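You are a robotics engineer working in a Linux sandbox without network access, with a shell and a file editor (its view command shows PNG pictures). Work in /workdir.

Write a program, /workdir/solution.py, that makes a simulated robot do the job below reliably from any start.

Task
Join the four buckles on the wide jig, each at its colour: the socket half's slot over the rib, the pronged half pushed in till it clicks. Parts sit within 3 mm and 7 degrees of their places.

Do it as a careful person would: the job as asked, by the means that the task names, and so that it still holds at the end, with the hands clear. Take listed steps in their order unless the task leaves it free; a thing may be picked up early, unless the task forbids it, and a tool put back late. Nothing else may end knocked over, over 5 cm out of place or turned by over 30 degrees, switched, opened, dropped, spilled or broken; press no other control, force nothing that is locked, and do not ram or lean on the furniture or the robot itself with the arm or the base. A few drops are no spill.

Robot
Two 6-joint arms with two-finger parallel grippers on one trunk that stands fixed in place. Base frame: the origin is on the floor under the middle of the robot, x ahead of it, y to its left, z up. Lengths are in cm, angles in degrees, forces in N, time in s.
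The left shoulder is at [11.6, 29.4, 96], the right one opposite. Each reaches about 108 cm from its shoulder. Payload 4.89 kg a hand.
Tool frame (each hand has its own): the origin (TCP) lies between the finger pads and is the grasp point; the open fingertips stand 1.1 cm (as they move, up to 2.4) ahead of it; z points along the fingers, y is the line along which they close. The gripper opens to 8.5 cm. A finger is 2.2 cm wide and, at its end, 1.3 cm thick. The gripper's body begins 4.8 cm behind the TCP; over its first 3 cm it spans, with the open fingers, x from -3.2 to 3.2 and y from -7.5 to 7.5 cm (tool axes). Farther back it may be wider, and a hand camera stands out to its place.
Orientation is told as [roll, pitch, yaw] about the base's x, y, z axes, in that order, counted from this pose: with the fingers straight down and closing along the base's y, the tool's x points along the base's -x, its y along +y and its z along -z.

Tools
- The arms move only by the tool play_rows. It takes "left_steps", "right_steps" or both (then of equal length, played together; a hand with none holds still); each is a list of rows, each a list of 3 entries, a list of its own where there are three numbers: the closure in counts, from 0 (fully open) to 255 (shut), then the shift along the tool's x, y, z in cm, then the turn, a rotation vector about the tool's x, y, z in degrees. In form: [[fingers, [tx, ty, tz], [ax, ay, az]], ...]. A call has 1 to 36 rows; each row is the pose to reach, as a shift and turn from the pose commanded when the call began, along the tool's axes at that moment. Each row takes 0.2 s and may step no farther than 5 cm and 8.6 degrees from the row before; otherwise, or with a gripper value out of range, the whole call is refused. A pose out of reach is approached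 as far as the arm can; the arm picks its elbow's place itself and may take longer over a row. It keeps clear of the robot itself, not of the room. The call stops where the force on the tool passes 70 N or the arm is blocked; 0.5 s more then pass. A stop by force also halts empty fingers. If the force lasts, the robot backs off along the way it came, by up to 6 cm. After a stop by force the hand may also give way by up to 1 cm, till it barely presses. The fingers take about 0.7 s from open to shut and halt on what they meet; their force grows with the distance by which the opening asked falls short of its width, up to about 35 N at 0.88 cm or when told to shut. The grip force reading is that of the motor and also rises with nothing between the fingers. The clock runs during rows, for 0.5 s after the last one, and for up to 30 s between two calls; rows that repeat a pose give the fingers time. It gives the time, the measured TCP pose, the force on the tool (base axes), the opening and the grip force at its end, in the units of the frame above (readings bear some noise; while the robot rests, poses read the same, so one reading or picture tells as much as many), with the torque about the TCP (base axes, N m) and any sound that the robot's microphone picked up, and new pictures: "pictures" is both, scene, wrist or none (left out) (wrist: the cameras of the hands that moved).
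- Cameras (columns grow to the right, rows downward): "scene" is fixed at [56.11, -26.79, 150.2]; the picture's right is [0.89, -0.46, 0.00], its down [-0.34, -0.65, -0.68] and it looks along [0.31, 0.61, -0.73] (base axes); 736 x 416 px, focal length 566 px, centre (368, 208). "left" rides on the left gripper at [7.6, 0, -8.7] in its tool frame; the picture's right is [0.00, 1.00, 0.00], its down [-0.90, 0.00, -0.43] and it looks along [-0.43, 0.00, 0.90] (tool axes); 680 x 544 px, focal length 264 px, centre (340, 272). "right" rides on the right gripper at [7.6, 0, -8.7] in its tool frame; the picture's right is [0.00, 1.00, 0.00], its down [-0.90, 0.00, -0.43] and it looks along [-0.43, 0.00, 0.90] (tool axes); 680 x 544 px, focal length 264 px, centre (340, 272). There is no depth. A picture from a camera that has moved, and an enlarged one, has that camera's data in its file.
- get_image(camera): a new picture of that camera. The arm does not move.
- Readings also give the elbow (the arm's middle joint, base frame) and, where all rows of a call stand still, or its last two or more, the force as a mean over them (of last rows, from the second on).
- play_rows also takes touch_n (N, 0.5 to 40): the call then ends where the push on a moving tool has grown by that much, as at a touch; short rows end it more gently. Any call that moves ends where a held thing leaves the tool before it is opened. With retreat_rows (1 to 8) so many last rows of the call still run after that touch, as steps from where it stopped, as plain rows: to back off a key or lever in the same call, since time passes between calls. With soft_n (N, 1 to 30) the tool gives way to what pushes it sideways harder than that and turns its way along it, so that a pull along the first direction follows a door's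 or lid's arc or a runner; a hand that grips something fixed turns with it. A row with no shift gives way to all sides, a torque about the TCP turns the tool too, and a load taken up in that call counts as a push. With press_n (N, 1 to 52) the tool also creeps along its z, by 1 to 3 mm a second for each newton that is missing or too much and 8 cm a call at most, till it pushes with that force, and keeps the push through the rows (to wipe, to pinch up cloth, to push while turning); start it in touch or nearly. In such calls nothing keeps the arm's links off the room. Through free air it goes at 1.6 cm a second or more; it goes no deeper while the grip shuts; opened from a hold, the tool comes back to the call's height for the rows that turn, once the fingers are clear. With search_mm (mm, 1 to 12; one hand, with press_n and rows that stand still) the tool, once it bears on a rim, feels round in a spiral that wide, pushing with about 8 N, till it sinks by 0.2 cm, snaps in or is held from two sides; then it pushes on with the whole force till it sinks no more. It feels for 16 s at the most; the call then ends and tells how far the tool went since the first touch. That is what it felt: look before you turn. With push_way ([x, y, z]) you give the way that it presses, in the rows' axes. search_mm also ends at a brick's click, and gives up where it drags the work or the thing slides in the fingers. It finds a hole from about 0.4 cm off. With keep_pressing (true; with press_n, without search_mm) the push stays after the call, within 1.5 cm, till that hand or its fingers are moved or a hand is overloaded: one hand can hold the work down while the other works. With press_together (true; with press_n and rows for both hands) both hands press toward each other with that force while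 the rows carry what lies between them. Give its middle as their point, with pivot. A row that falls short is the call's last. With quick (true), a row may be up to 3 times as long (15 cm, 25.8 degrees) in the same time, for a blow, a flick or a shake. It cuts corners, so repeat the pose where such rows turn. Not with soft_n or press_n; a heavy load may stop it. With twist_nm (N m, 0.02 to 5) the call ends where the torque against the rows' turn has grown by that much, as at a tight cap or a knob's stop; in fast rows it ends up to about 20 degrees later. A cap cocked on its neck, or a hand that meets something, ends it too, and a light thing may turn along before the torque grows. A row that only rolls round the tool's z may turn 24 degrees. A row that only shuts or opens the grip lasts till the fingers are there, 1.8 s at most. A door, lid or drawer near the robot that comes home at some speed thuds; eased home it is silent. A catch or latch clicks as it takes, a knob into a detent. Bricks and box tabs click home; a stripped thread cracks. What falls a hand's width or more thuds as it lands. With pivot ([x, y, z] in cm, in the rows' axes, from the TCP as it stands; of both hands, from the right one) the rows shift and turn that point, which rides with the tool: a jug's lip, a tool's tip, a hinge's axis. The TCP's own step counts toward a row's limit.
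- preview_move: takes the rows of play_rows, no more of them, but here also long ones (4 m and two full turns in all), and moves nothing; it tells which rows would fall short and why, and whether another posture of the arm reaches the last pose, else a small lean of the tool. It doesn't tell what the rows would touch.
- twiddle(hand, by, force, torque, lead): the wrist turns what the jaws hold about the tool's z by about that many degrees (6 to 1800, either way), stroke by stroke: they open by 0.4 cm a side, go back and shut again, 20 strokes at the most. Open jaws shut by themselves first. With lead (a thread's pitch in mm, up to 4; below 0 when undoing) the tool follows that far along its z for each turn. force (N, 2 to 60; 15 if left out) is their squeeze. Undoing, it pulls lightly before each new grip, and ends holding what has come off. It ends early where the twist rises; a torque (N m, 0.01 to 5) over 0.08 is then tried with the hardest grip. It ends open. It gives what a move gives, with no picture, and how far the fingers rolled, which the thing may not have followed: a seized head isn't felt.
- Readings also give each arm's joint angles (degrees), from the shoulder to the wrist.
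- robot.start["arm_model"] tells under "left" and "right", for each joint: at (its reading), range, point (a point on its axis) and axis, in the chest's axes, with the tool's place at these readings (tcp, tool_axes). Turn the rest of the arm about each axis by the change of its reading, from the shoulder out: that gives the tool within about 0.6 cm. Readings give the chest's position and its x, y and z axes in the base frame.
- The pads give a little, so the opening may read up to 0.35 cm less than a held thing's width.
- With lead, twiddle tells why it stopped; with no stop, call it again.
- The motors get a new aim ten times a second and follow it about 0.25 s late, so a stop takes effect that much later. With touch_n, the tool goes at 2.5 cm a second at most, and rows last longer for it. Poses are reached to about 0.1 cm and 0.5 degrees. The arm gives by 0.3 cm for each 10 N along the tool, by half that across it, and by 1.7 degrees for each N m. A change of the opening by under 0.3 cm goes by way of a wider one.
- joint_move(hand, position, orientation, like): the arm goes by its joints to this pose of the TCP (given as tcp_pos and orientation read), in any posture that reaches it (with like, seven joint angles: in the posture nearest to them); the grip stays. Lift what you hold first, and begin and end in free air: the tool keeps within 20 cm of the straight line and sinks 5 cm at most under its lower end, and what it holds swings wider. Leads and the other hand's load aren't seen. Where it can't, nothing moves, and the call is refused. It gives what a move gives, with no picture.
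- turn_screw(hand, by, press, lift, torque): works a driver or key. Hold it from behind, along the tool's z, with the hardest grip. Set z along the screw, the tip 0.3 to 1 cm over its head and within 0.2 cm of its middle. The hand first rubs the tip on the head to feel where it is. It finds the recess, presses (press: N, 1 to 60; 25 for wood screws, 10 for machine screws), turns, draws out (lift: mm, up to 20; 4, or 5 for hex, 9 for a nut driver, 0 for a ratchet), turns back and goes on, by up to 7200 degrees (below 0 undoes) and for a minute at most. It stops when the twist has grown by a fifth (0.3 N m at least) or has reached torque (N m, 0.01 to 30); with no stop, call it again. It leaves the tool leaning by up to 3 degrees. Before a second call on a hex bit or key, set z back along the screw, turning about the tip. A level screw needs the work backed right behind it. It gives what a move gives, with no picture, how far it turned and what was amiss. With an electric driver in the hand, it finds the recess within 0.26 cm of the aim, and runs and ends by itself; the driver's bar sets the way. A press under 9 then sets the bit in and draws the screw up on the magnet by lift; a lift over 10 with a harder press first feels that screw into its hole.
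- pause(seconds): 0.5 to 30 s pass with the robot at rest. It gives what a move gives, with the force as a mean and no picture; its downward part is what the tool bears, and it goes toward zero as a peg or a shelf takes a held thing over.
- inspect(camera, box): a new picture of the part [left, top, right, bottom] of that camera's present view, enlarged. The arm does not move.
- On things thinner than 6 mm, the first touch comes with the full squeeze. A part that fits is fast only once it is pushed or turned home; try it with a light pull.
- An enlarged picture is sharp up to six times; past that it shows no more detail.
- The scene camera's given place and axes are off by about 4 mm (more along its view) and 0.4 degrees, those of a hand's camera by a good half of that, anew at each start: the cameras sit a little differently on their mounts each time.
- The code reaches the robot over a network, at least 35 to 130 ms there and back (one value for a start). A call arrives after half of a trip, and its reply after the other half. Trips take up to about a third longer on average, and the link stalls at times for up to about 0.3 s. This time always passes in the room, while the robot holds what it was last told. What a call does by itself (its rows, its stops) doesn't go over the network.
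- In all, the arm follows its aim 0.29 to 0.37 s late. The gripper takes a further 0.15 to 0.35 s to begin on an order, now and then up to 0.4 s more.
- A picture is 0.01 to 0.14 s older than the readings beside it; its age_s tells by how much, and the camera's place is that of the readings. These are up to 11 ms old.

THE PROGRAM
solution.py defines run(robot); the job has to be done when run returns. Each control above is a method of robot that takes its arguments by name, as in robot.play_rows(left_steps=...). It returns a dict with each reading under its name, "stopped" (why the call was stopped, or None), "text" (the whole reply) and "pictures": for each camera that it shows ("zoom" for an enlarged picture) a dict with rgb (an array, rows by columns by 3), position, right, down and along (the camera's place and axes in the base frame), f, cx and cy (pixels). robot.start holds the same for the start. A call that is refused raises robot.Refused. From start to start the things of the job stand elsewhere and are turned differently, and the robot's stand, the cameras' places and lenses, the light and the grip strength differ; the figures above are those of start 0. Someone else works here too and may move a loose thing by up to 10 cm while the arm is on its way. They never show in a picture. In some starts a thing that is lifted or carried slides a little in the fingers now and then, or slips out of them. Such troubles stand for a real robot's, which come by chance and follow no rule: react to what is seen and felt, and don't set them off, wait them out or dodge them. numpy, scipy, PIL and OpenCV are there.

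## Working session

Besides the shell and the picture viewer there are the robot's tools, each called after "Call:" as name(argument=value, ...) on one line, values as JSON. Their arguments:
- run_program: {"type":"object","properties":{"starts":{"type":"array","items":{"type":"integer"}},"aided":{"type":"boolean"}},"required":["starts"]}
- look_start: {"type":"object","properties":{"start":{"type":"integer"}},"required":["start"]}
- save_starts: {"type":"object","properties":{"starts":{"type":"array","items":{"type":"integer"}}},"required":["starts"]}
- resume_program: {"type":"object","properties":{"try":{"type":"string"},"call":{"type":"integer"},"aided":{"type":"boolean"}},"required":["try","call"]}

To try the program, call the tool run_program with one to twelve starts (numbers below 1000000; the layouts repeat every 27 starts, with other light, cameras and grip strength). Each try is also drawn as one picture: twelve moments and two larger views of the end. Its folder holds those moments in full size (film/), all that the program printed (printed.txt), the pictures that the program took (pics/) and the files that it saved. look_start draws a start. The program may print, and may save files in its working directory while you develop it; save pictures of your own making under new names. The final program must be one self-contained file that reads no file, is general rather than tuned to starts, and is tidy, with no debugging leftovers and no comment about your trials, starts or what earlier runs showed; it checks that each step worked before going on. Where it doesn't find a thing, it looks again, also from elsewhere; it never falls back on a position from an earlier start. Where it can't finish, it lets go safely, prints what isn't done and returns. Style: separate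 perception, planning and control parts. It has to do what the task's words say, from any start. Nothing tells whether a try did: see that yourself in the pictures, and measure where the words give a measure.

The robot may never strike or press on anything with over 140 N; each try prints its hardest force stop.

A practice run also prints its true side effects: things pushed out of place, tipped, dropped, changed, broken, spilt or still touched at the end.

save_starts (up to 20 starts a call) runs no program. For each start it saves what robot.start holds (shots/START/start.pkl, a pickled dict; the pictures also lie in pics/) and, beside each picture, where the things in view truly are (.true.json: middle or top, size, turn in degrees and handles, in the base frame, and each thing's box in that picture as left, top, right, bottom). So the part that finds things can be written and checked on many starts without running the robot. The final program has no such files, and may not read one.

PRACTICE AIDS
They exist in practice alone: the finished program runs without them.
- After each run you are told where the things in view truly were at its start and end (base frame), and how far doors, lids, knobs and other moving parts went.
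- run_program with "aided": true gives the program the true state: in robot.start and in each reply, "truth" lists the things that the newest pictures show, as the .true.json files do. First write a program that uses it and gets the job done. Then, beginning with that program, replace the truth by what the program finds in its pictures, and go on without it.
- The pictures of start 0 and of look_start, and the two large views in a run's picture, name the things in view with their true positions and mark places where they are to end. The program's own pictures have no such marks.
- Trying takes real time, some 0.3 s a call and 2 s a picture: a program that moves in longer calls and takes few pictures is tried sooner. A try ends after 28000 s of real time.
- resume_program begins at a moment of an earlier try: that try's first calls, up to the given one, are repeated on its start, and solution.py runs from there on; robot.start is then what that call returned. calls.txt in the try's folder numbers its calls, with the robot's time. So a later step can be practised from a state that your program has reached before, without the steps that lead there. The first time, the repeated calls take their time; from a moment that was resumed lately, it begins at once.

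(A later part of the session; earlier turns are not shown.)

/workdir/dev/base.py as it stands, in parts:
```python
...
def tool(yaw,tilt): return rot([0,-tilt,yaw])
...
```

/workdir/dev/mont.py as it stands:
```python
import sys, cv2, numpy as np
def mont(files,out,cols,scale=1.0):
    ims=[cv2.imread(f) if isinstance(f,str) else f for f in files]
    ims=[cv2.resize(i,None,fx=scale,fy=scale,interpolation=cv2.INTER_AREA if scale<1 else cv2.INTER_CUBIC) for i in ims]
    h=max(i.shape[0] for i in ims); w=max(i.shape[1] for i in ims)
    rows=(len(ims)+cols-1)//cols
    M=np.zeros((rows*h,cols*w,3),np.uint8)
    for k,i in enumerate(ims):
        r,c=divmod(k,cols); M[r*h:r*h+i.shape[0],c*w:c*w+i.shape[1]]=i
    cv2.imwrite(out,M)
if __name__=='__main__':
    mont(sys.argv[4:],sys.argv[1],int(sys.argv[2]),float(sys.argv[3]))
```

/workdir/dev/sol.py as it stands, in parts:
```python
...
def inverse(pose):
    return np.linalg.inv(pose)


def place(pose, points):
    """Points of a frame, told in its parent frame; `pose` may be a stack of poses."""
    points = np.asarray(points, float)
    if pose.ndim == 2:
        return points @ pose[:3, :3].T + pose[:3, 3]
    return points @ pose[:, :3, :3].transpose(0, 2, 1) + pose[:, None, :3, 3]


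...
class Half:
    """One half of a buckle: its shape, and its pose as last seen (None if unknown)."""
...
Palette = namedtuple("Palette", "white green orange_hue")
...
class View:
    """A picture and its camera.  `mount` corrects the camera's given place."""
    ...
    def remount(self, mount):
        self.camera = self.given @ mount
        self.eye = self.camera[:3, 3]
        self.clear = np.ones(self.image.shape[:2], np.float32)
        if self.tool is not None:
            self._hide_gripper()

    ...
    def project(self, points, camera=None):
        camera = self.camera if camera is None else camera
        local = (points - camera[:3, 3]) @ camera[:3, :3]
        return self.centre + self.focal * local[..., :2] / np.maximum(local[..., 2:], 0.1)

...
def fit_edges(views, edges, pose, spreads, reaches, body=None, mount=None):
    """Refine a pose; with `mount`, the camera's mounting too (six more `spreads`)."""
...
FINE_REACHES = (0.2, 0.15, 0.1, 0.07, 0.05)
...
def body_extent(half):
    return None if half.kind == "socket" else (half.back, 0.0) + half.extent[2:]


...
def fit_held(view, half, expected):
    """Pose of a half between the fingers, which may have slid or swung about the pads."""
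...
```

```bash
cd /workdir; sed -e 's/the force on the tool changed by as much as was asked; the commanded pose now lies on the row.s line, as far along as the tool got/TOUCH/' runs/009_start14/printed.txt
```

```text
calib 0.99 0.87 5
JIG [86.97, -48.23, 73.98] [0.0, 0.0, -45.0] mount [-0.24, -0.26, 0.26] [0.1, 0.1, 0.1] table [-35.0, -38.0, 30.0] Palette(white=array([1.017252  , 1.0341737 , 0.94857424], dtype=float32), green=np.float32(0.069420725), orange_hue=0.15174520015716553) views 5
      sight v7 blue socket half [1.17, 1.15, 1.08, 0.99, 0.94, 0.94]
      sight v7 orange socket half [1.02, 0.98, 0.97, 0.95, 0.88, 0.81]
      sight v7 red pronged half [1.18, 1.09, 1.05, 0.92, 0.9, 0.87]
      sight v7 black pronged half [1.01, 0.9, 0.88, 0.88, 0.86, 0.86]
      sight v7 black socket half [1.09, 1.06, 1.05, 1.03, 0.96, 0.96]
      sight v7 blue pronged half [1.09, 1.07, 0.96, 0.9, 0.86, 0.83]
  survey red socket half [-15.75, -4.61, 0.0] [0.0, 0.0, 24.3]
  survey blue socket half [-16.45, 12.35, 0.0] [0.0, 0.0, 13.5]
  survey black socket half [-12.89, -15.89, 0.0] [0.0, 0.0, 2.6]
  survey orange socket half [-13.71, 3.12, 0.0] [0.0, 0.0, 0.8]
  survey red pronged half [-26.4, 3.58, 0.0] [0.0, 0.0, 27.5]
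  survey blue pronged half [-26.8, -16.12, 0.0] [0.0, 0.0, 10.7]
  survey black pronged half [-16.29, 21.42, 0.0] [0.0, 0.0, 14.4]
  survey orange pronged half [-27.08, -3.94, 0.0] [0.0, 0.0, -6.6]
   examine v8 red socket half [-15.78, -4.59, 0.0] [0.0, 0.0, 24.4] moved [-0.01, 0.03, 0.0] [0.0, 0.0, 0.1]
t=51.3 == red socket half 0/5/c0.5 final
   picked op 3.41 off [0.01, 0.0, 0.03]
   held v9 [0.07, -0.09, 0.01] [-0.0, -0.2, -0.1] sup 0.99 0.85
   lower -0.01 from [0.07, -0.01, 1.32] [0.5, 0.2, 0.0] to [-0.01, 0.06, -0.01] [-0.1, -0.1, -0.0] F [-1.4, -1.1, 4.2]
   check v10 red socket half True [-0.03, 0.04, 0.0] [0.0, 0.0, -0.0] sup 1.0 1.0
   examine v11 blue socket half [-16.48, 12.33, 0.0] [0.0, 0.0, 13.4] moved [-0.03, -0.02, 0.0] [0.0, 0.0, -0.1]
t=85.3 == blue socket half 180/-30/c0.2 final
   picked op 3.87 off [0.01, -0.0, 0.0]
   held v12 [0.02, -0.12, 0.02] [-0.5, 0.1, -0.2] sup 0.99 0.87
   lower 0.01 from [-0.01, -0.01, 1.27] [0.0, -0.0, 0.3] to [-0.0, 0.03, 0.01] [-0.1, -0.0, -0.3] F [-1.9, 0.2, 3.5]
   check v13 blue socket half True [-0.04, 0.03, 0.0] [0.0, 0.0, -0.3] sup 0.93 1.0
   examine v14 black socket half [-12.89, -15.93, 0.0] [0.0, 0.0, 2.4] moved [-0.0, -0.04, 0.0] [0.0, 0.0, -0.2]
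t=115.8 == black socket half 180/-30/c0.2 final
   picked op 4.68 off [0.01, 0.0, 0.02]
   held v15 [0.01, -0.13, -0.0] [-0.3, -2.5, 0.0] sup 0.99 0.89
   lower 0.01 from [-0.01, -0.04, 1.2] [0.0, -0.1, 0.0] to [0.03, 0.05, 0.01] [0.1, 0.1, 0.1] F [0.8, -0.1, 2.1]
   check v16 black socket half True [-0.0, 0.05, 0.0] [0.0, 0.0, -0.0] sup 1.0 1.0
   examine v17 orange socket half [-13.76, 3.11, 0.0] [0.0, 0.0, 0.8] moved [-0.05, -0.01, 0.0] [0.0, 0.0, -0.0]
t=142.9 == orange socket half 180/-35/c0.3 final
   picked op 5.38 off [0.0, 0.0, 0.04]
   held v18 [0.06, -0.1, -0.01] [-0.2, -0.1, 0.1] sup 0.99 0.91
   lower -0.01 from [-0.0, 0.02, 1.3] [-0.0, -0.1, 0.0] to [-0.03, -0.07, -0.01] [-0.1, -0.2, -0.0] F [0.4, -1.0, 4.2]
   check v19 orange socket half True [-0.03, -0.07, 0.0] [0.0, 0.0, 0.0] sup 1.0 1.0
   examine v20 red pronged half [-26.43, 3.57, 0.0] [0.0, 0.0, 27.8] moved [-0.03, 0.01, 0.0] [0.0, 0.0, 0.2]
t=171.7 == red pronged half 180/-20/c0.0 final
   picked op 3.41 off [-0.09, -0.0, -0.05]
   held v21 [0.01, -0.05, -0.13] [0.2, 1.5, 0.1] sup 1.0 0.84
   lower -0.07 from [0.02, 0.03, 0.66] [0.4, 0.1, -0.0] to [0.01, 0.03, -0.07] [-0.1, 0.3, -0.0] F [0.3, 0.4, 2.4]
     t=199.9 stop=None heard=snap F=[-4.8, 2.1, 3.7]
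   slide True [-0.02, 0.05, -0.03] [-0.0, 0.2, 0.0] F [-4.9, -1.9, 3.7]
   check v22 red pronged half True [0.02, -0.01, 0.0] [0.0, 0.0, 0.0] sup 1.0 1.0
   examine v23 blue pronged half [-26.82, -16.13, 0.0] [0.0, 0.0, 10.7] moved [-0.02, -0.0, 0.0] [0.0, 0.0, 0.0]
t=206.6 == blue pronged half 180/-20/c0.0 final
   picked op 3.92 off [0.03, -0.0, -0.08]
   held v24 [-0.04, -0.12, -0.18] [0.8, 2.0, -0.2] sup 1.0 0.88
     t=228.5 stop=stopped in row 9 (right hand): TOUCH heard= F=[0.1, -0.4, 0.4]
   lower -0.07 from [0.02, -0.04, 0.58] [0.0, 0.2, -0.2] to [-0.02, 0.01, -0.07] [0.1, 0.2, 0.3] F [0.4, -0.2, 0.4]
     t=236.3 stop=None heard=snap F=[-7.2, 6.8, 2.3]
   slide True [0.05, 0.04, 0.01] [0.1, 0.3, 0.0] F [-9.9, -0.3, 2.3]
   check v25 blue pronged half True [0.04, 0.05, 0.0] [0.0, 0.0, -0.2] sup 1.0 1.0
   examine v26 black pronged half [-16.3, 21.44, 0.0] [0.0, 0.0, 14.2] moved [0.0, 0.02, 0.0] [0.0, 0.0, -0.2]
t=242.4 == black pronged half 180/-20/c0.0 final
   picked op 4.7 off [0.07, -0.0, -0.06]
   held v27 [-0.17, -0.07, -0.46] [2.0, 5.9, -0.7] sup 0.97 0.9
   lower -0.15 from [0.04, -0.04, 0.55] [-0.2, 0.1, -0.0] to [-0.05, 0.03, -0.15] [0.4, -0.1, 0.0] F [0.8, -0.1, 0.8]
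     t=269.2 stop=stopped in row 5 (right hand): TOUCH heard= F=[0.1, 1.2, -1.1]
   slide False [-3.26, 0.07, 0.0] [0.3, 0.2, -0.0] F [-0.8, 0.9, -1.1]
   held v28 [-0.01, -0.02, 0.03] [-0.4, -0.3, 0.1] sup 0.97 0.89
   lower -0.15 from [0.01, 0.03, 0.65] [-0.0, -0.0, 0.0] to [-0.02, -0.07, -0.15] [-0.0, -0.0, 0.0] F [-0.6, -1.0, 0.7]
     t=282.4 stop=stopped in row 5 (right hand): TOUCH heard= F=[-0.3, 1.4, 0.5]
   slide False [-3.29, -0.03, -0.07] [-0.0, 0.1, -0.1] F [-1.2, 0.8, 0.5]
   held v29 [-0.01, 0.01, -0.04] [0.7, -0.2, -0.1] sup 0.95 0.9
   lower -0.17 from [0.01, -0.05, 0.56] [-0.3, -0.0, -0.2] to [0.04, -0.01, -0.17] [0.2, -0.2, 0.2] F [0.4, -0.1, -0.4]
     t=295.2 stop=stopped in row 5 (right hand): TOUCH heard= F=[-1.9, 2.7, 0.0]
   slide False [-3.29, 0.02, 0.0] [0.2, 0.0, -0.0] F [-3.3, 0.6, 0.0]
   held v30 [-0.05, 0.01, -0.04] [0.2, 3.3, -0.0] sup 0.97 0.89
   lower -0.08 from [0.0, -0.02, 0.61] [-0.0, -0.1, 0.0] to [0.01, -0.0, -0.08] [-0.0, -0.1, 0.0] F [1.2, 0.2, 1.9]
     t=304.8 stop=stopped in row 5 (right hand): TOUCH heard= F=[-1.1, 0.5, 0.2]
   slide False [-3.24, 0.03, -0.14] [-0.0, -0.0, 0.1] F [-1.1, -0.4, 0.2]
   held v31 [0.0, -0.01, -0.01] [-0.1, 0.2, 0.0] sup 0.97 0.89
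   lower -0.10 from [-0.03, 0.03, 0.76] [0.1, -0.1, 0.2] to [0.08, -0.0, -0.1] [0.2, -0.1, -0.4] F [0.4, 0.1, 3.1]
black pronged half: it does not click in
      sight v33 black pronged half [1.2, 1.15, 1.01, 0.95, 0.92, 0.86]
      sight v33 black pronged half [1.58, 1.18, 0.97, 0.89]
  survey black pronged half [-7.53, -3.2, 1.0] [0.0, 0.0, 0.1]
  survey orange pronged half [-27.08, -3.97, 0.0] [0.0, 0.0, -6.7]
      sight v34 black pronged half [1.57, 0.77]
   examine v34 black pronged half [-7.59, -3.19, 1.0] [0.0, 0.0, -0.3] moved [-0.05, 0.02, 0.0] [0.0, 0.0, -0.3]
t=343.0 == black pronged half 180/-20/c0.0 final
   picked op 4.65 off [-0.02, -0.0, -0.0]
   held v35 [-0.26, -0.09, -0.44] [1.4, 6.2, -0.5] sup 0.97 0.89
     t=363.1 stop=stopped in row 9 (right hand): TOUCH heard= F=[-0.2, 0.4, 0.6]
   lower -0.09 from [-0.01, -0.02, 0.58] [-0.3, -0.1, -0.0] to [0.02, -0.0, -0.09] [-0.2, -0.1, 0.0] F [-0.4, 0.1, 0.6]
     t=364.6 stop=stopped in row 4 (right hand): TOUCH heard= F=[-0.7, 2.2, 0.7]
   slide False [-3.32, 0.0, 0.0] [-0.3, 0.2, -0.1] F [-2.1, 1.1, 0.7]
   held v36 [0.03, 0.01, -0.07] [-0.3, -0.1, 0.1] sup 0.97 0.89
   lower -0.18 from [-0.01, 0.01, 0.61] [-0.2, -0.2, 0.0] to [0.06, -0.07, -0.18] [-0.2, -0.2, 0.0] F [0.7, -0.6, 0.3]
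     t=374.3 stop=stopped in row 5 (right hand): TOUCH heard= F=[-0.7, 1.3, -0.7]
   slide False [-3.3, -0.02, -0.08] [-0.3, 0.1, -0.0] F [-1.4, 0.4, -0.7]
   held v37 [0.01, -0.04, -0.01] [-0.0, -0.2, 0.0] sup 0.96 0.9
     t=383.6 stop=stopped in row 10 (right hand): TOUCH heard= F=[0.7, 0.6, 1.0]
   lower -0.23 from [0.05, 0.02, 0.62] [0.2, -0.2, -0.0] to [-0.1, -0.04, -0.23] [-0.0, 0.4, -0.0] F [0.1, 0.9, 1.0]
     t=385.1 stop=stopped in row 5 (right hand): TOUCH heard= F=[-1.7, 1.9, 0.5]
   slide False [-3.29, 0.0, 0.0] [-0.0, 0.4, -0.1] F [-2.5, 0.1, 0.5]
   held v38 [0.01, 0.0, 0.03] [-0.1, -0.2, 0.0] sup 0.95 0.9
   lower -0.19 from [-0.04, -0.03, 0.59] [-0.1, 0.2, -0.1] to [-0.04, -0.03, -0.19] [-0.1, 0.2, -0.1] F [0.1, -0.1, 0.1]
     t=395.8 stop=stopped in row 5 (right hand): TOUCH heard= F=[-0.8, 1.4, 0.1]
   slide False [-3.28, 0.05, -0.16] [0.1, 0.2, -0.1] F [-1.6, 0.4, 0.1]
   held v39 [-0.0, 0.02, -0.01] [0.2, 0.0, -0.1] sup 0.97 0.89
   lower -0.19 from [-0.05, 0.02, 0.74] [-0.3, -0.1, -0.0] to [0.01, -0.03, -0.19] [0.4, 0.2, 0.0] F [-0.1, -0.4, 0.1]
black pronged half: it does not click in
      sight v41 black pronged half [1.51, 1.15, 0.98, 0.93]
      sight v41 black pronged half [1.58, 1.16, 0.95, 0.94]
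  survey black pronged half [-7.66, -3.2, 1.0] [0.0, 0.0, 1.1]
  survey orange pronged half [-27.12, -3.98, 0.0] [0.0, 0.0, -6.6]
      sight v42 black pronged half [1.61, 0.79]
   examine v42 black pronged half [-7.62, -3.19, 1.0] [0.0, 0.0, 0.9] moved [0.04, 0.01, 0.0] [0.0, 0.0, -0.2]
t=431.1 == black pronged half 180/-20/c0.0 final
   picked op 4.68 off [0.09, -0.0, 0.02]
   held v43 [-0.2, -0.06, -0.47] [1.0, 6.1, -0.3] sup 0.97 0.89
   lower -0.16 from [0.04, 0.02, 0.69] [-0.0, 0.0, 0.1] to [0.02, -0.04, -0.16] [0.1, 0.0, 0.0] F [0.6, 0.3, 1.5]
     t=454.3 stop=stopped in row 5 (right hand): TOUCH heard= F=[-0.7, 0.8, 0.4]
   slide False [-3.29, 0.02, -0.03] [0.1, 0.3, 0.1] F [-1.1, 0.1, 0.4]
   held v44 [0.01, -0.06, 0.0] [-0.7, -0.6, 0.2] sup 0.96 0.9
   lower -0.20 from [0.01, -0.02, 0.67] [-0.0, -0.4, -0.2] to [-0.02, -0.01, -0.2] [0.1, 0.1, -0.2] F [0.4, 0.0, -0.3]
     t=467.3 stop=stopped in row 5 (right hand): TOUCH heard= F=[-1.7, 1.0, 0.5]
   slide False [-3.28, -0.0, -0.09] [0.1, 0.3, 0.2] F [-1.9, -0.5, 0.5]
   held v45 [-0.02, 0.04, -0.0] [0.7, -0.0, -0.1] sup 0.97 0.9
   lower -0.12 from [-0.03, -0.01, 0.6] [0.2, 0.0, 0.0] to [-0.03, 0.01, -0.12] [-0.3, 0.2, 0.1] F [0.1, -0.7, -0.5]
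     t=478.0 stop=stopped in row 5 (right hand): TOUCH heard= F=[-0.5, 1.3, 0.7]
   slide False [-3.29, 0.08, 0.02] [-0.3, 0.2, 0.0] F [-1.3, 0.6, 0.7]
   held v46 [-0.01, -0.03, -0.03] [-0.9, 0.1, 0.2] sup 0.96 0.9
   lower -0.13 from [0.02, -0.02, 0.58] [0.1, -0.2, 0.2] to [-0.02, 0.01, -0.13] [0.2, 0.3, -0.3] F [0.4, 0.5, 0.3]
     t=489.8 stop=stopped in row 5 (right hand): TOUCH heard= F=[-1.4, 1.8, -0.1]
   slide False [-3.3, -0.02, -0.19] [0.2, 0.4, -0.2] F [-2.3, 0.3, -0.1]
   held v47 [0.0, 0.03, 0.03] [0.8, -0.0, -0.2] sup 0.98 0.9
   lower -0.16 from [-0.01, 0.02, 0.8] [-0.3, -0.1, 0.1] to [0.0, -0.04, -0.16] [0.4, 0.2, 0.2] F [-0.5, 0.2, -0.8]
black pronged half: it does not click in
      sight v49 black pronged half [1.57, 1.16, 0.93, 0.89]
      sight v49 black pronged half [1.59, 1.18, 0.95, 0.93]
  survey black pronged half [-7.61, -3.22, 1.0] [0.0, 0.0, 0.8]
  survey orange pronged half [-27.11, -3.96, 0.0] [0.0, 0.0, -6.7]
      sight v50 black pronged half [1.64, 0.79]
   examine v50 black pronged half [-7.61, -3.21, 1.0] [0.0, 0.0, 0.7] moved [0.0, 0.0, 0.0] [0.0, 0.0, -0.1]
t=525.2 == black pronged half 180/-20/c0.0 final
   picked op 4.71 off [0.0, -0.0, -0.0]
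   held v51 [-0.16, -0.08, -0.43] [1.7, 5.9, -0.3] sup 0.98 0.9
   lower -0.10 from [-0.08, -0.01, 0.52] [0.2, 0.2, -0.4] to [0.08, -0.02, -0.1] [-0.2, 0.0, 0.0] F [1.0, -0.6, -0.8]
     t=542.7 stop=stopped in row 4 (right hand): TOUCH heard= F=[-1.4, 1.0, -1.1]
   slide False [-3.28, 0.06, -0.01] [-0.2, 0.1, -0.1] F [-1.7, -0.3, -1.1]
   held v52 [-0.01, -0.02, -0.03] [-0.7, -0.2, 0.2] sup 0.95 0.91
     t=553.9 stop=stopped in row 9 (right hand): TOUCH heard= F=[-0.2, 0.0, 0.0]
   lower -0.14 from [0.04, 0.01, 0.54] [0.2, -0.1, 0.1] to [-0.03, -0.03, -0.14] [-0.3, 0.1, -0.4] F [-0.1, -0.1, 0.0]
     t=555.5 stop=stopped in row 5 (right hand): TOUCH heard= F=[-1.2, 0.2, 0.0]
   slide False [-3.31, 0.04, -0.1] [-0.3, 0.4, -0.3] F [-1.0, -0.7, 0.0]
   held v53 [-0.02, 0.02, 0.01] [0.9, -0.0, -0.3] sup 0.94 0.91
   lower -0.17 from [-0.03, 0.04, 0.62] [0.3, -0.0, 0.1] to [0.01, -0.0, -0.17] [-0.2, 0.3, 0.1] F [-0.0, 0.7, 0.7]
     t=565.0 stop=stopped in row 4 (right hand): TOUCH heard= F=[-0.8, 1.5, -0.4]
   slide False [-3.32, 0.0, 0.02] [-0.2, 0.3, -0.0] F [-1.6, 0.5, -0.4]
   held v54 [0.03, -0.03, -0.0] [-0.3, -0.1, 0.1] sup 0.95 0.9
   lower -0.16 from [-0.05, 0.01, 0.66] [0.0, 0.0, 0.1] to [0.06, 0.06, -0.16] [0.1, 0.0, 0.1] F [0.9, -0.4, 0.1]
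     t=577.9 stop=stopped in row 4 (right hand): TOUCH heard= F=[0.0, 2.4, 0.3]
   slide False [-3.3, 0.05, -0.16] [0.0, 0.2, -0.0] F [-1.7, 1.7, 0.3]
   held v55 [-0.02, 0.01, -0.03] [0.1, 0.2, -0.1] sup 0.95 0.9
   lower -0.20 from [-0.0, -0.01, 0.78] [-0.1, 0.0, -0.2] to [0.02, 0.01, -0.2] [-0.0, 0.0, 0.3] F [0.4, -0.2, 1.5]
black pronged half: it does not click in
      sight v57 black pronged half [1.15, 1.09, 0.99, 0.92, 0.91, 0.88]
      sight v57 black pronged half [1.58, 1.2, 0.98, 0.93]
  survey black pronged half [-7.56, -3.14, 1.0] [0.0, 0.0, 0.9]
  survey orange pronged half [-27.09, -3.96, 0.0] [0.0, 0.0, -6.6]
      sight v58 black pronged half [1.63, 0.77]
   examine v58 black pronged half [-7.54, -3.16, 1.0] [0.0, 0.0, 0.9] moved [0.01, -0.02, 0.0] [0.0, 0.0, -0.1]
t=612.5 == black pronged half 180/-20/c0.0 final
   picked op 4.72 off [-0.07, -0.0, 0.02]
   held v59 [-0.04, -0.09, -0.15] [0.6, 1.8, 0.1] sup 0.99 0.89
     t=636.5 stop=stopped in row 10 (right hand): TOUCH heard= F=[-0.1, -0.4, 0.5]
   lower -0.06 from [-0.03, 0.04, 0.65] [-0.1, -0.2, -0.1] to [0.08, -0.01, -0.06] [0.1, 0.1, 0.2] F [0.2, -0.4, 0.5]
     t=644.6 stop=None heard=snap F=[-7.7, 8.0, 1.0]
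   slide True [0.04, 0.02, -0.01] [0.1, 0.3, -0.2] F [-11.1, 0.2, 1.0]
   check v60 black pronged half True [0.01, 0.01, 0.0] [0.0, 0.0, -0.0] sup 0.99 1.0
   examine v61 orange pronged half [-27.11, -3.95, 0.0] [0.0, 0.0, -6.6] moved [-0.02, -0.0, 0.0] [0.0, 0.0, 0.0]
t=655.8 == orange pronged half 0/-15/c0.1 final
   picked op 5.41 off [-0.01, 0.0, 0.01]
   held v62 [0.05, -0.09, 0.01] [-0.0, -0.7, 0.1] sup 1.0 0.9
     t=678.2 stop=stopped in row 8 (right hand): TOUCH heard= F=[0.5, 0.4, 0.7]
   lower 0.05 from [-0.07, -0.01, 0.63] [-0.0, -0.2, 0.1] to [-0.02, -0.02, 0.05] [0.1, 0.1, -0.3] F [0.1, 0.6, 0.7]
     t=686.6 stop=None heard=snap F=[-6.4, 6.2, 1.8]
   slide True [0.13, 0.0, -0.03] [-0.0, -0.0, 0.1] F [-8.9, -0.1, 1.8]
   check v63 orange pronged half True [0.08, 0.01, 0.0] [0.0, 0.0, 0.1] sup 1.0 1.0
   check v64 red socket half True [0.04, 0.06, 0.0] [0.0, 0.0, 0.1] sup 1.0 1.0
   check v64 red pronged half True [-0.02, 0.0, 0.0] [0.0, 0.0, -0.1] sup 1.0 1.0
   check v65 blue socket half True [0.05, 0.1, 0.0] [0.0, 0.0, -0.4] sup 0.98 1.0
   check v65 blue pronged half True [-0.03, -0.0, 0.0] [0.0, 0.0, -0.1] sup 1.0 1.0
   check v66 black socket half True [0.05, 0.08, 0.0] [0.0, 0.0, -0.0] sup 0.97 1.0
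   check v66 black pronged half True [-0.02, 0.0, 0.0] [0.0, 0.0, 0.1] sup 0.99 1.0
   check v67 orange socket half True [0.07, -0.06, 0.0] [0.0, 0.0, 0.2] sup 0.99 1.0
   check v67 orange pronged half True [-0.03, 0.0, 0.0] [0.0, 0.0, -0.0] sup 1.0 1.0
All four buckles are joined.
real 1042 cpu 66 robot 692.4 pictures 67
```

View /workdir/runs/009_start14/film.png

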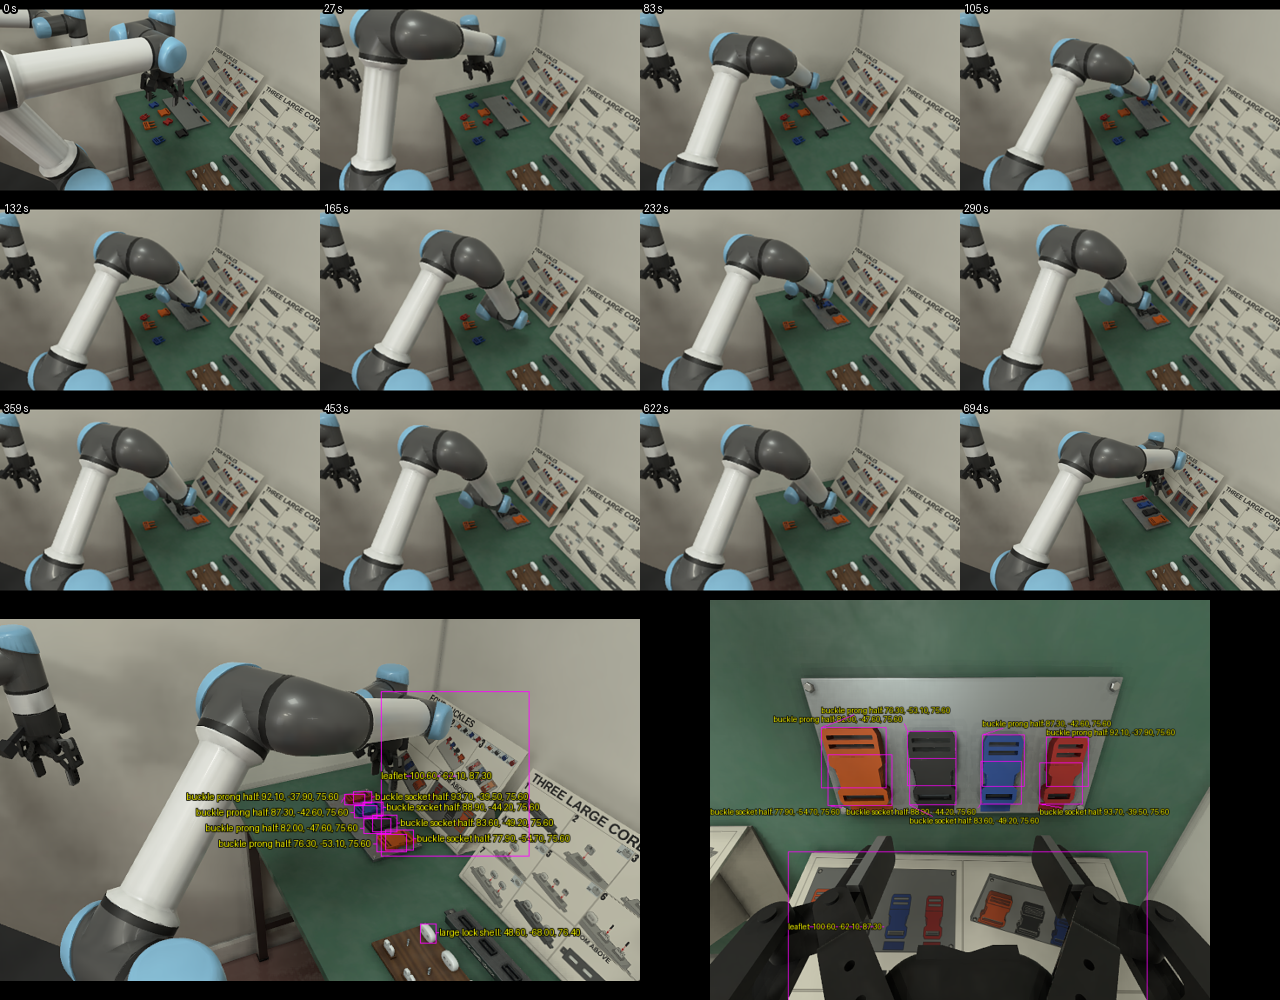

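```bash
cd /workdir/dev; cat > lv.py <<'E'
import pickle,glob
from sol import *
def load(run,n):
    run=glob.glob(f'/workdir/runs/{run:03d}_*')[0] if isinstance(run,int) else run
    d=pickle.load(open(f'{run}/v{n:03d}.pkl','rb'))
    v=View.__new__(View); v.__dict__.update(d['view']); v.image=v.image.astype(np.float32); v.remount(d['mount'])
    d['v']=v
    if d['palette'] is not None: d['palette']=Palette(*d['palette'])
    H={}
    for c,k,p,done in d['halves']:
        h=Half(c,k); h.pose=p; h.done=done; H[c,k]=h
    d['H']=H
    return d
def p6(P): return f"{np.round(P[:3,3],2)} {np.round(Rotation.from_matrix(P[:3,:3]).as_euler('xyz',degrees=True),1)}"
def draw(v,items=(),gain=1.0,scale=1):
    im=(255*np.clip(v.image*gain/255,0,1)**0.7)[...,::-1].astype(np.uint8).copy()
    im=cv2.resize(im,None,fx=scale,fy=scale,interpolation=cv2.INTER_CUBIC)
    for edges,pose,col in items:
        for p in v.project(place(pose,edges.points)):
            cv2.circle(im,tuple((((p+.5)*scale-.5)*16).round().astype(int).tolist()),16,col,-1,cv2.LINE_AA,4)
    return im
E
cat > t6.py <<'E'
from lv import *
from mont import mont
for n in range(1,28):
    d=load(9,n); v=d['v']; print(n,d['who'],p6(inverse(v.tool)@v.given), v.size, round(v.focal))
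ims=[]
for n in (27,59,24,15):
    d=load(9,n); v=d['v']; h=d['H'][{27:('black','pronged'),59:('black','pronged'),24:('blue','pronged'),15:('black','socket')}[n]]
    e=v.tool@d['held']; f=fit_held(v,h,e)
    ims.append(draw(v,[(h.edges,e,(0,255,0)),(h.edges,f.pose,(0,0,255))],1.5))
    for sp in [(.5,.5,.5,4,4,4),(.5,.5,0,0,0,2)]:
        f=fit_edges([v],h.edges,e,sp,FINE_REACHES,body_extent(h)); print(n,p6(inverse(e)@f.pose),f.support)
mont(ims,'m1.png',2,1)
E
python3 t6.py
```

```text
1 overlook_jig [ 7.57 -0.1  -8.68] [-25.6   0.1  90.1] [680 544] 264
2 prepare [ 7.6  -0.11 -8.71] [-25.6   0.   90. ] [680 544] 264
3 prepare [ 7.45 -0.02 -8.68] [-25.6   0.   90. ] [680 544] 264
4 prepare [ 7.65 -0.02 -8.71] [-25.4  -0.   90.1] [680 544] 264
5 prepare [ 7.58  0.08 -8.7 ] [-25.5   0.1  90. ] [680 544] 264
6 survey [ 7.57 -0.08 -8.68] [-25.5  -0.1  90. ] [680 544] 505
7 survey [ 7.57 -0.08 -8.68] [-25.5  -0.1  90. ] [680 544] 506
8 examine [ 7.61 -0.03 -8.72] [-25.5  -0.1  90.1] [680 544] 1112
9 measure_hold [ 7.55 -0.08 -8.69] [-25.5  -0.1  90.1] [680 544] 1236
10 fit [ 7.58 -0.09 -8.68] [-25.6  -0.   90. ] [680 544] 1245
11 examine [ 7.53  0.1  -8.73] [-25.5   0.1  90.1] [680 544] 1017
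12 measure_hold [ 7.58  0.07 -8.7 ] [-25.5   0.1  90. ] [680 544] 1002
13 fit [ 7.55  0.07 -8.73] [-25.4   0.1  90. ] [680 544] 1128
14 examine [ 7.58  0.1  -8.7 ] [-25.5   0.   90. ] [680 544] 964
15 measure_hold [ 7.54  0.11 -8.69] [-25.4   0.   90. ] [680 544] 939
16 fit [ 7.55  0.1  -8.73] [-25.4   0.1  90. ] [680 544] 1087
17 examine [ 7.52  0.09 -8.71] [-25.4   0.1  90. ] [680 544] 896
18 measure_hold [ 7.56  0.09 -8.71] [-25.4   0.   90. ] [680 544] 858
19 fit [ 7.56  0.11 -8.72] [-25.4   0.1  90. ] [680 544] 985
20 examine [ 7.53  0.07 -8.72] [-25.5   0.   90. ] [680 544] 989
21 measure_hold [ 7.55  0.04 -8.7 ] [-25.5   0.   90. ] [680 544] 956
22 fit [ 7.55  0.1  -8.67] [-25.4   0.1  90. ] [680 544] 1078
23 examine [ 7.54  0.08 -8.72] [-25.5   0.1  90. ] [680 544] 931
24 measure_hold [ 7.56  0.11 -8.7 ] [-25.4  -0.   90. ] [680 544] 910
25 fit [ 7.53  0.13 -8.71] [-25.4  -0.   90. ] [680 544] 1055
26 examine [ 7.58  0.09 -8.72] [-25.4  -0.   90. ] [680 544] 906
27 measure_hold [ 7.57  0.06 -8.67] [-25.5   0.1  90. ] [680 544] 858
27 [-0.17 -0.07 -0.46] [ 2.   5.9 -0.7] 0.9707112970711297
27 [ 0.06 -0.11 -0.  ] [-0.   0.  -0.3] 0.9871794871794872
59 [-0.09 -0.07 -0.25] [ 1.4  2.9 -0.1] 0.9663865546218487
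59 [ 0.03 -0.1  -0.  ] [-0.   0.   0.2] 0.9829059829059829
24 [-0.04 -0.12 -0.18] [ 0.8  2.  -0.2] 1.0
24 [ 0.05 -0.14  0.  ] [ 0.   0.  -0.1] 1.0
15 [ 0.01 -0.13 -0.  ] [-0.3 -2.5  0. ] 0.9940119760479041
15 [ 0.06 -0.13 -0.  ] [ 0.  0. -0.] 0.7844311377245509
```

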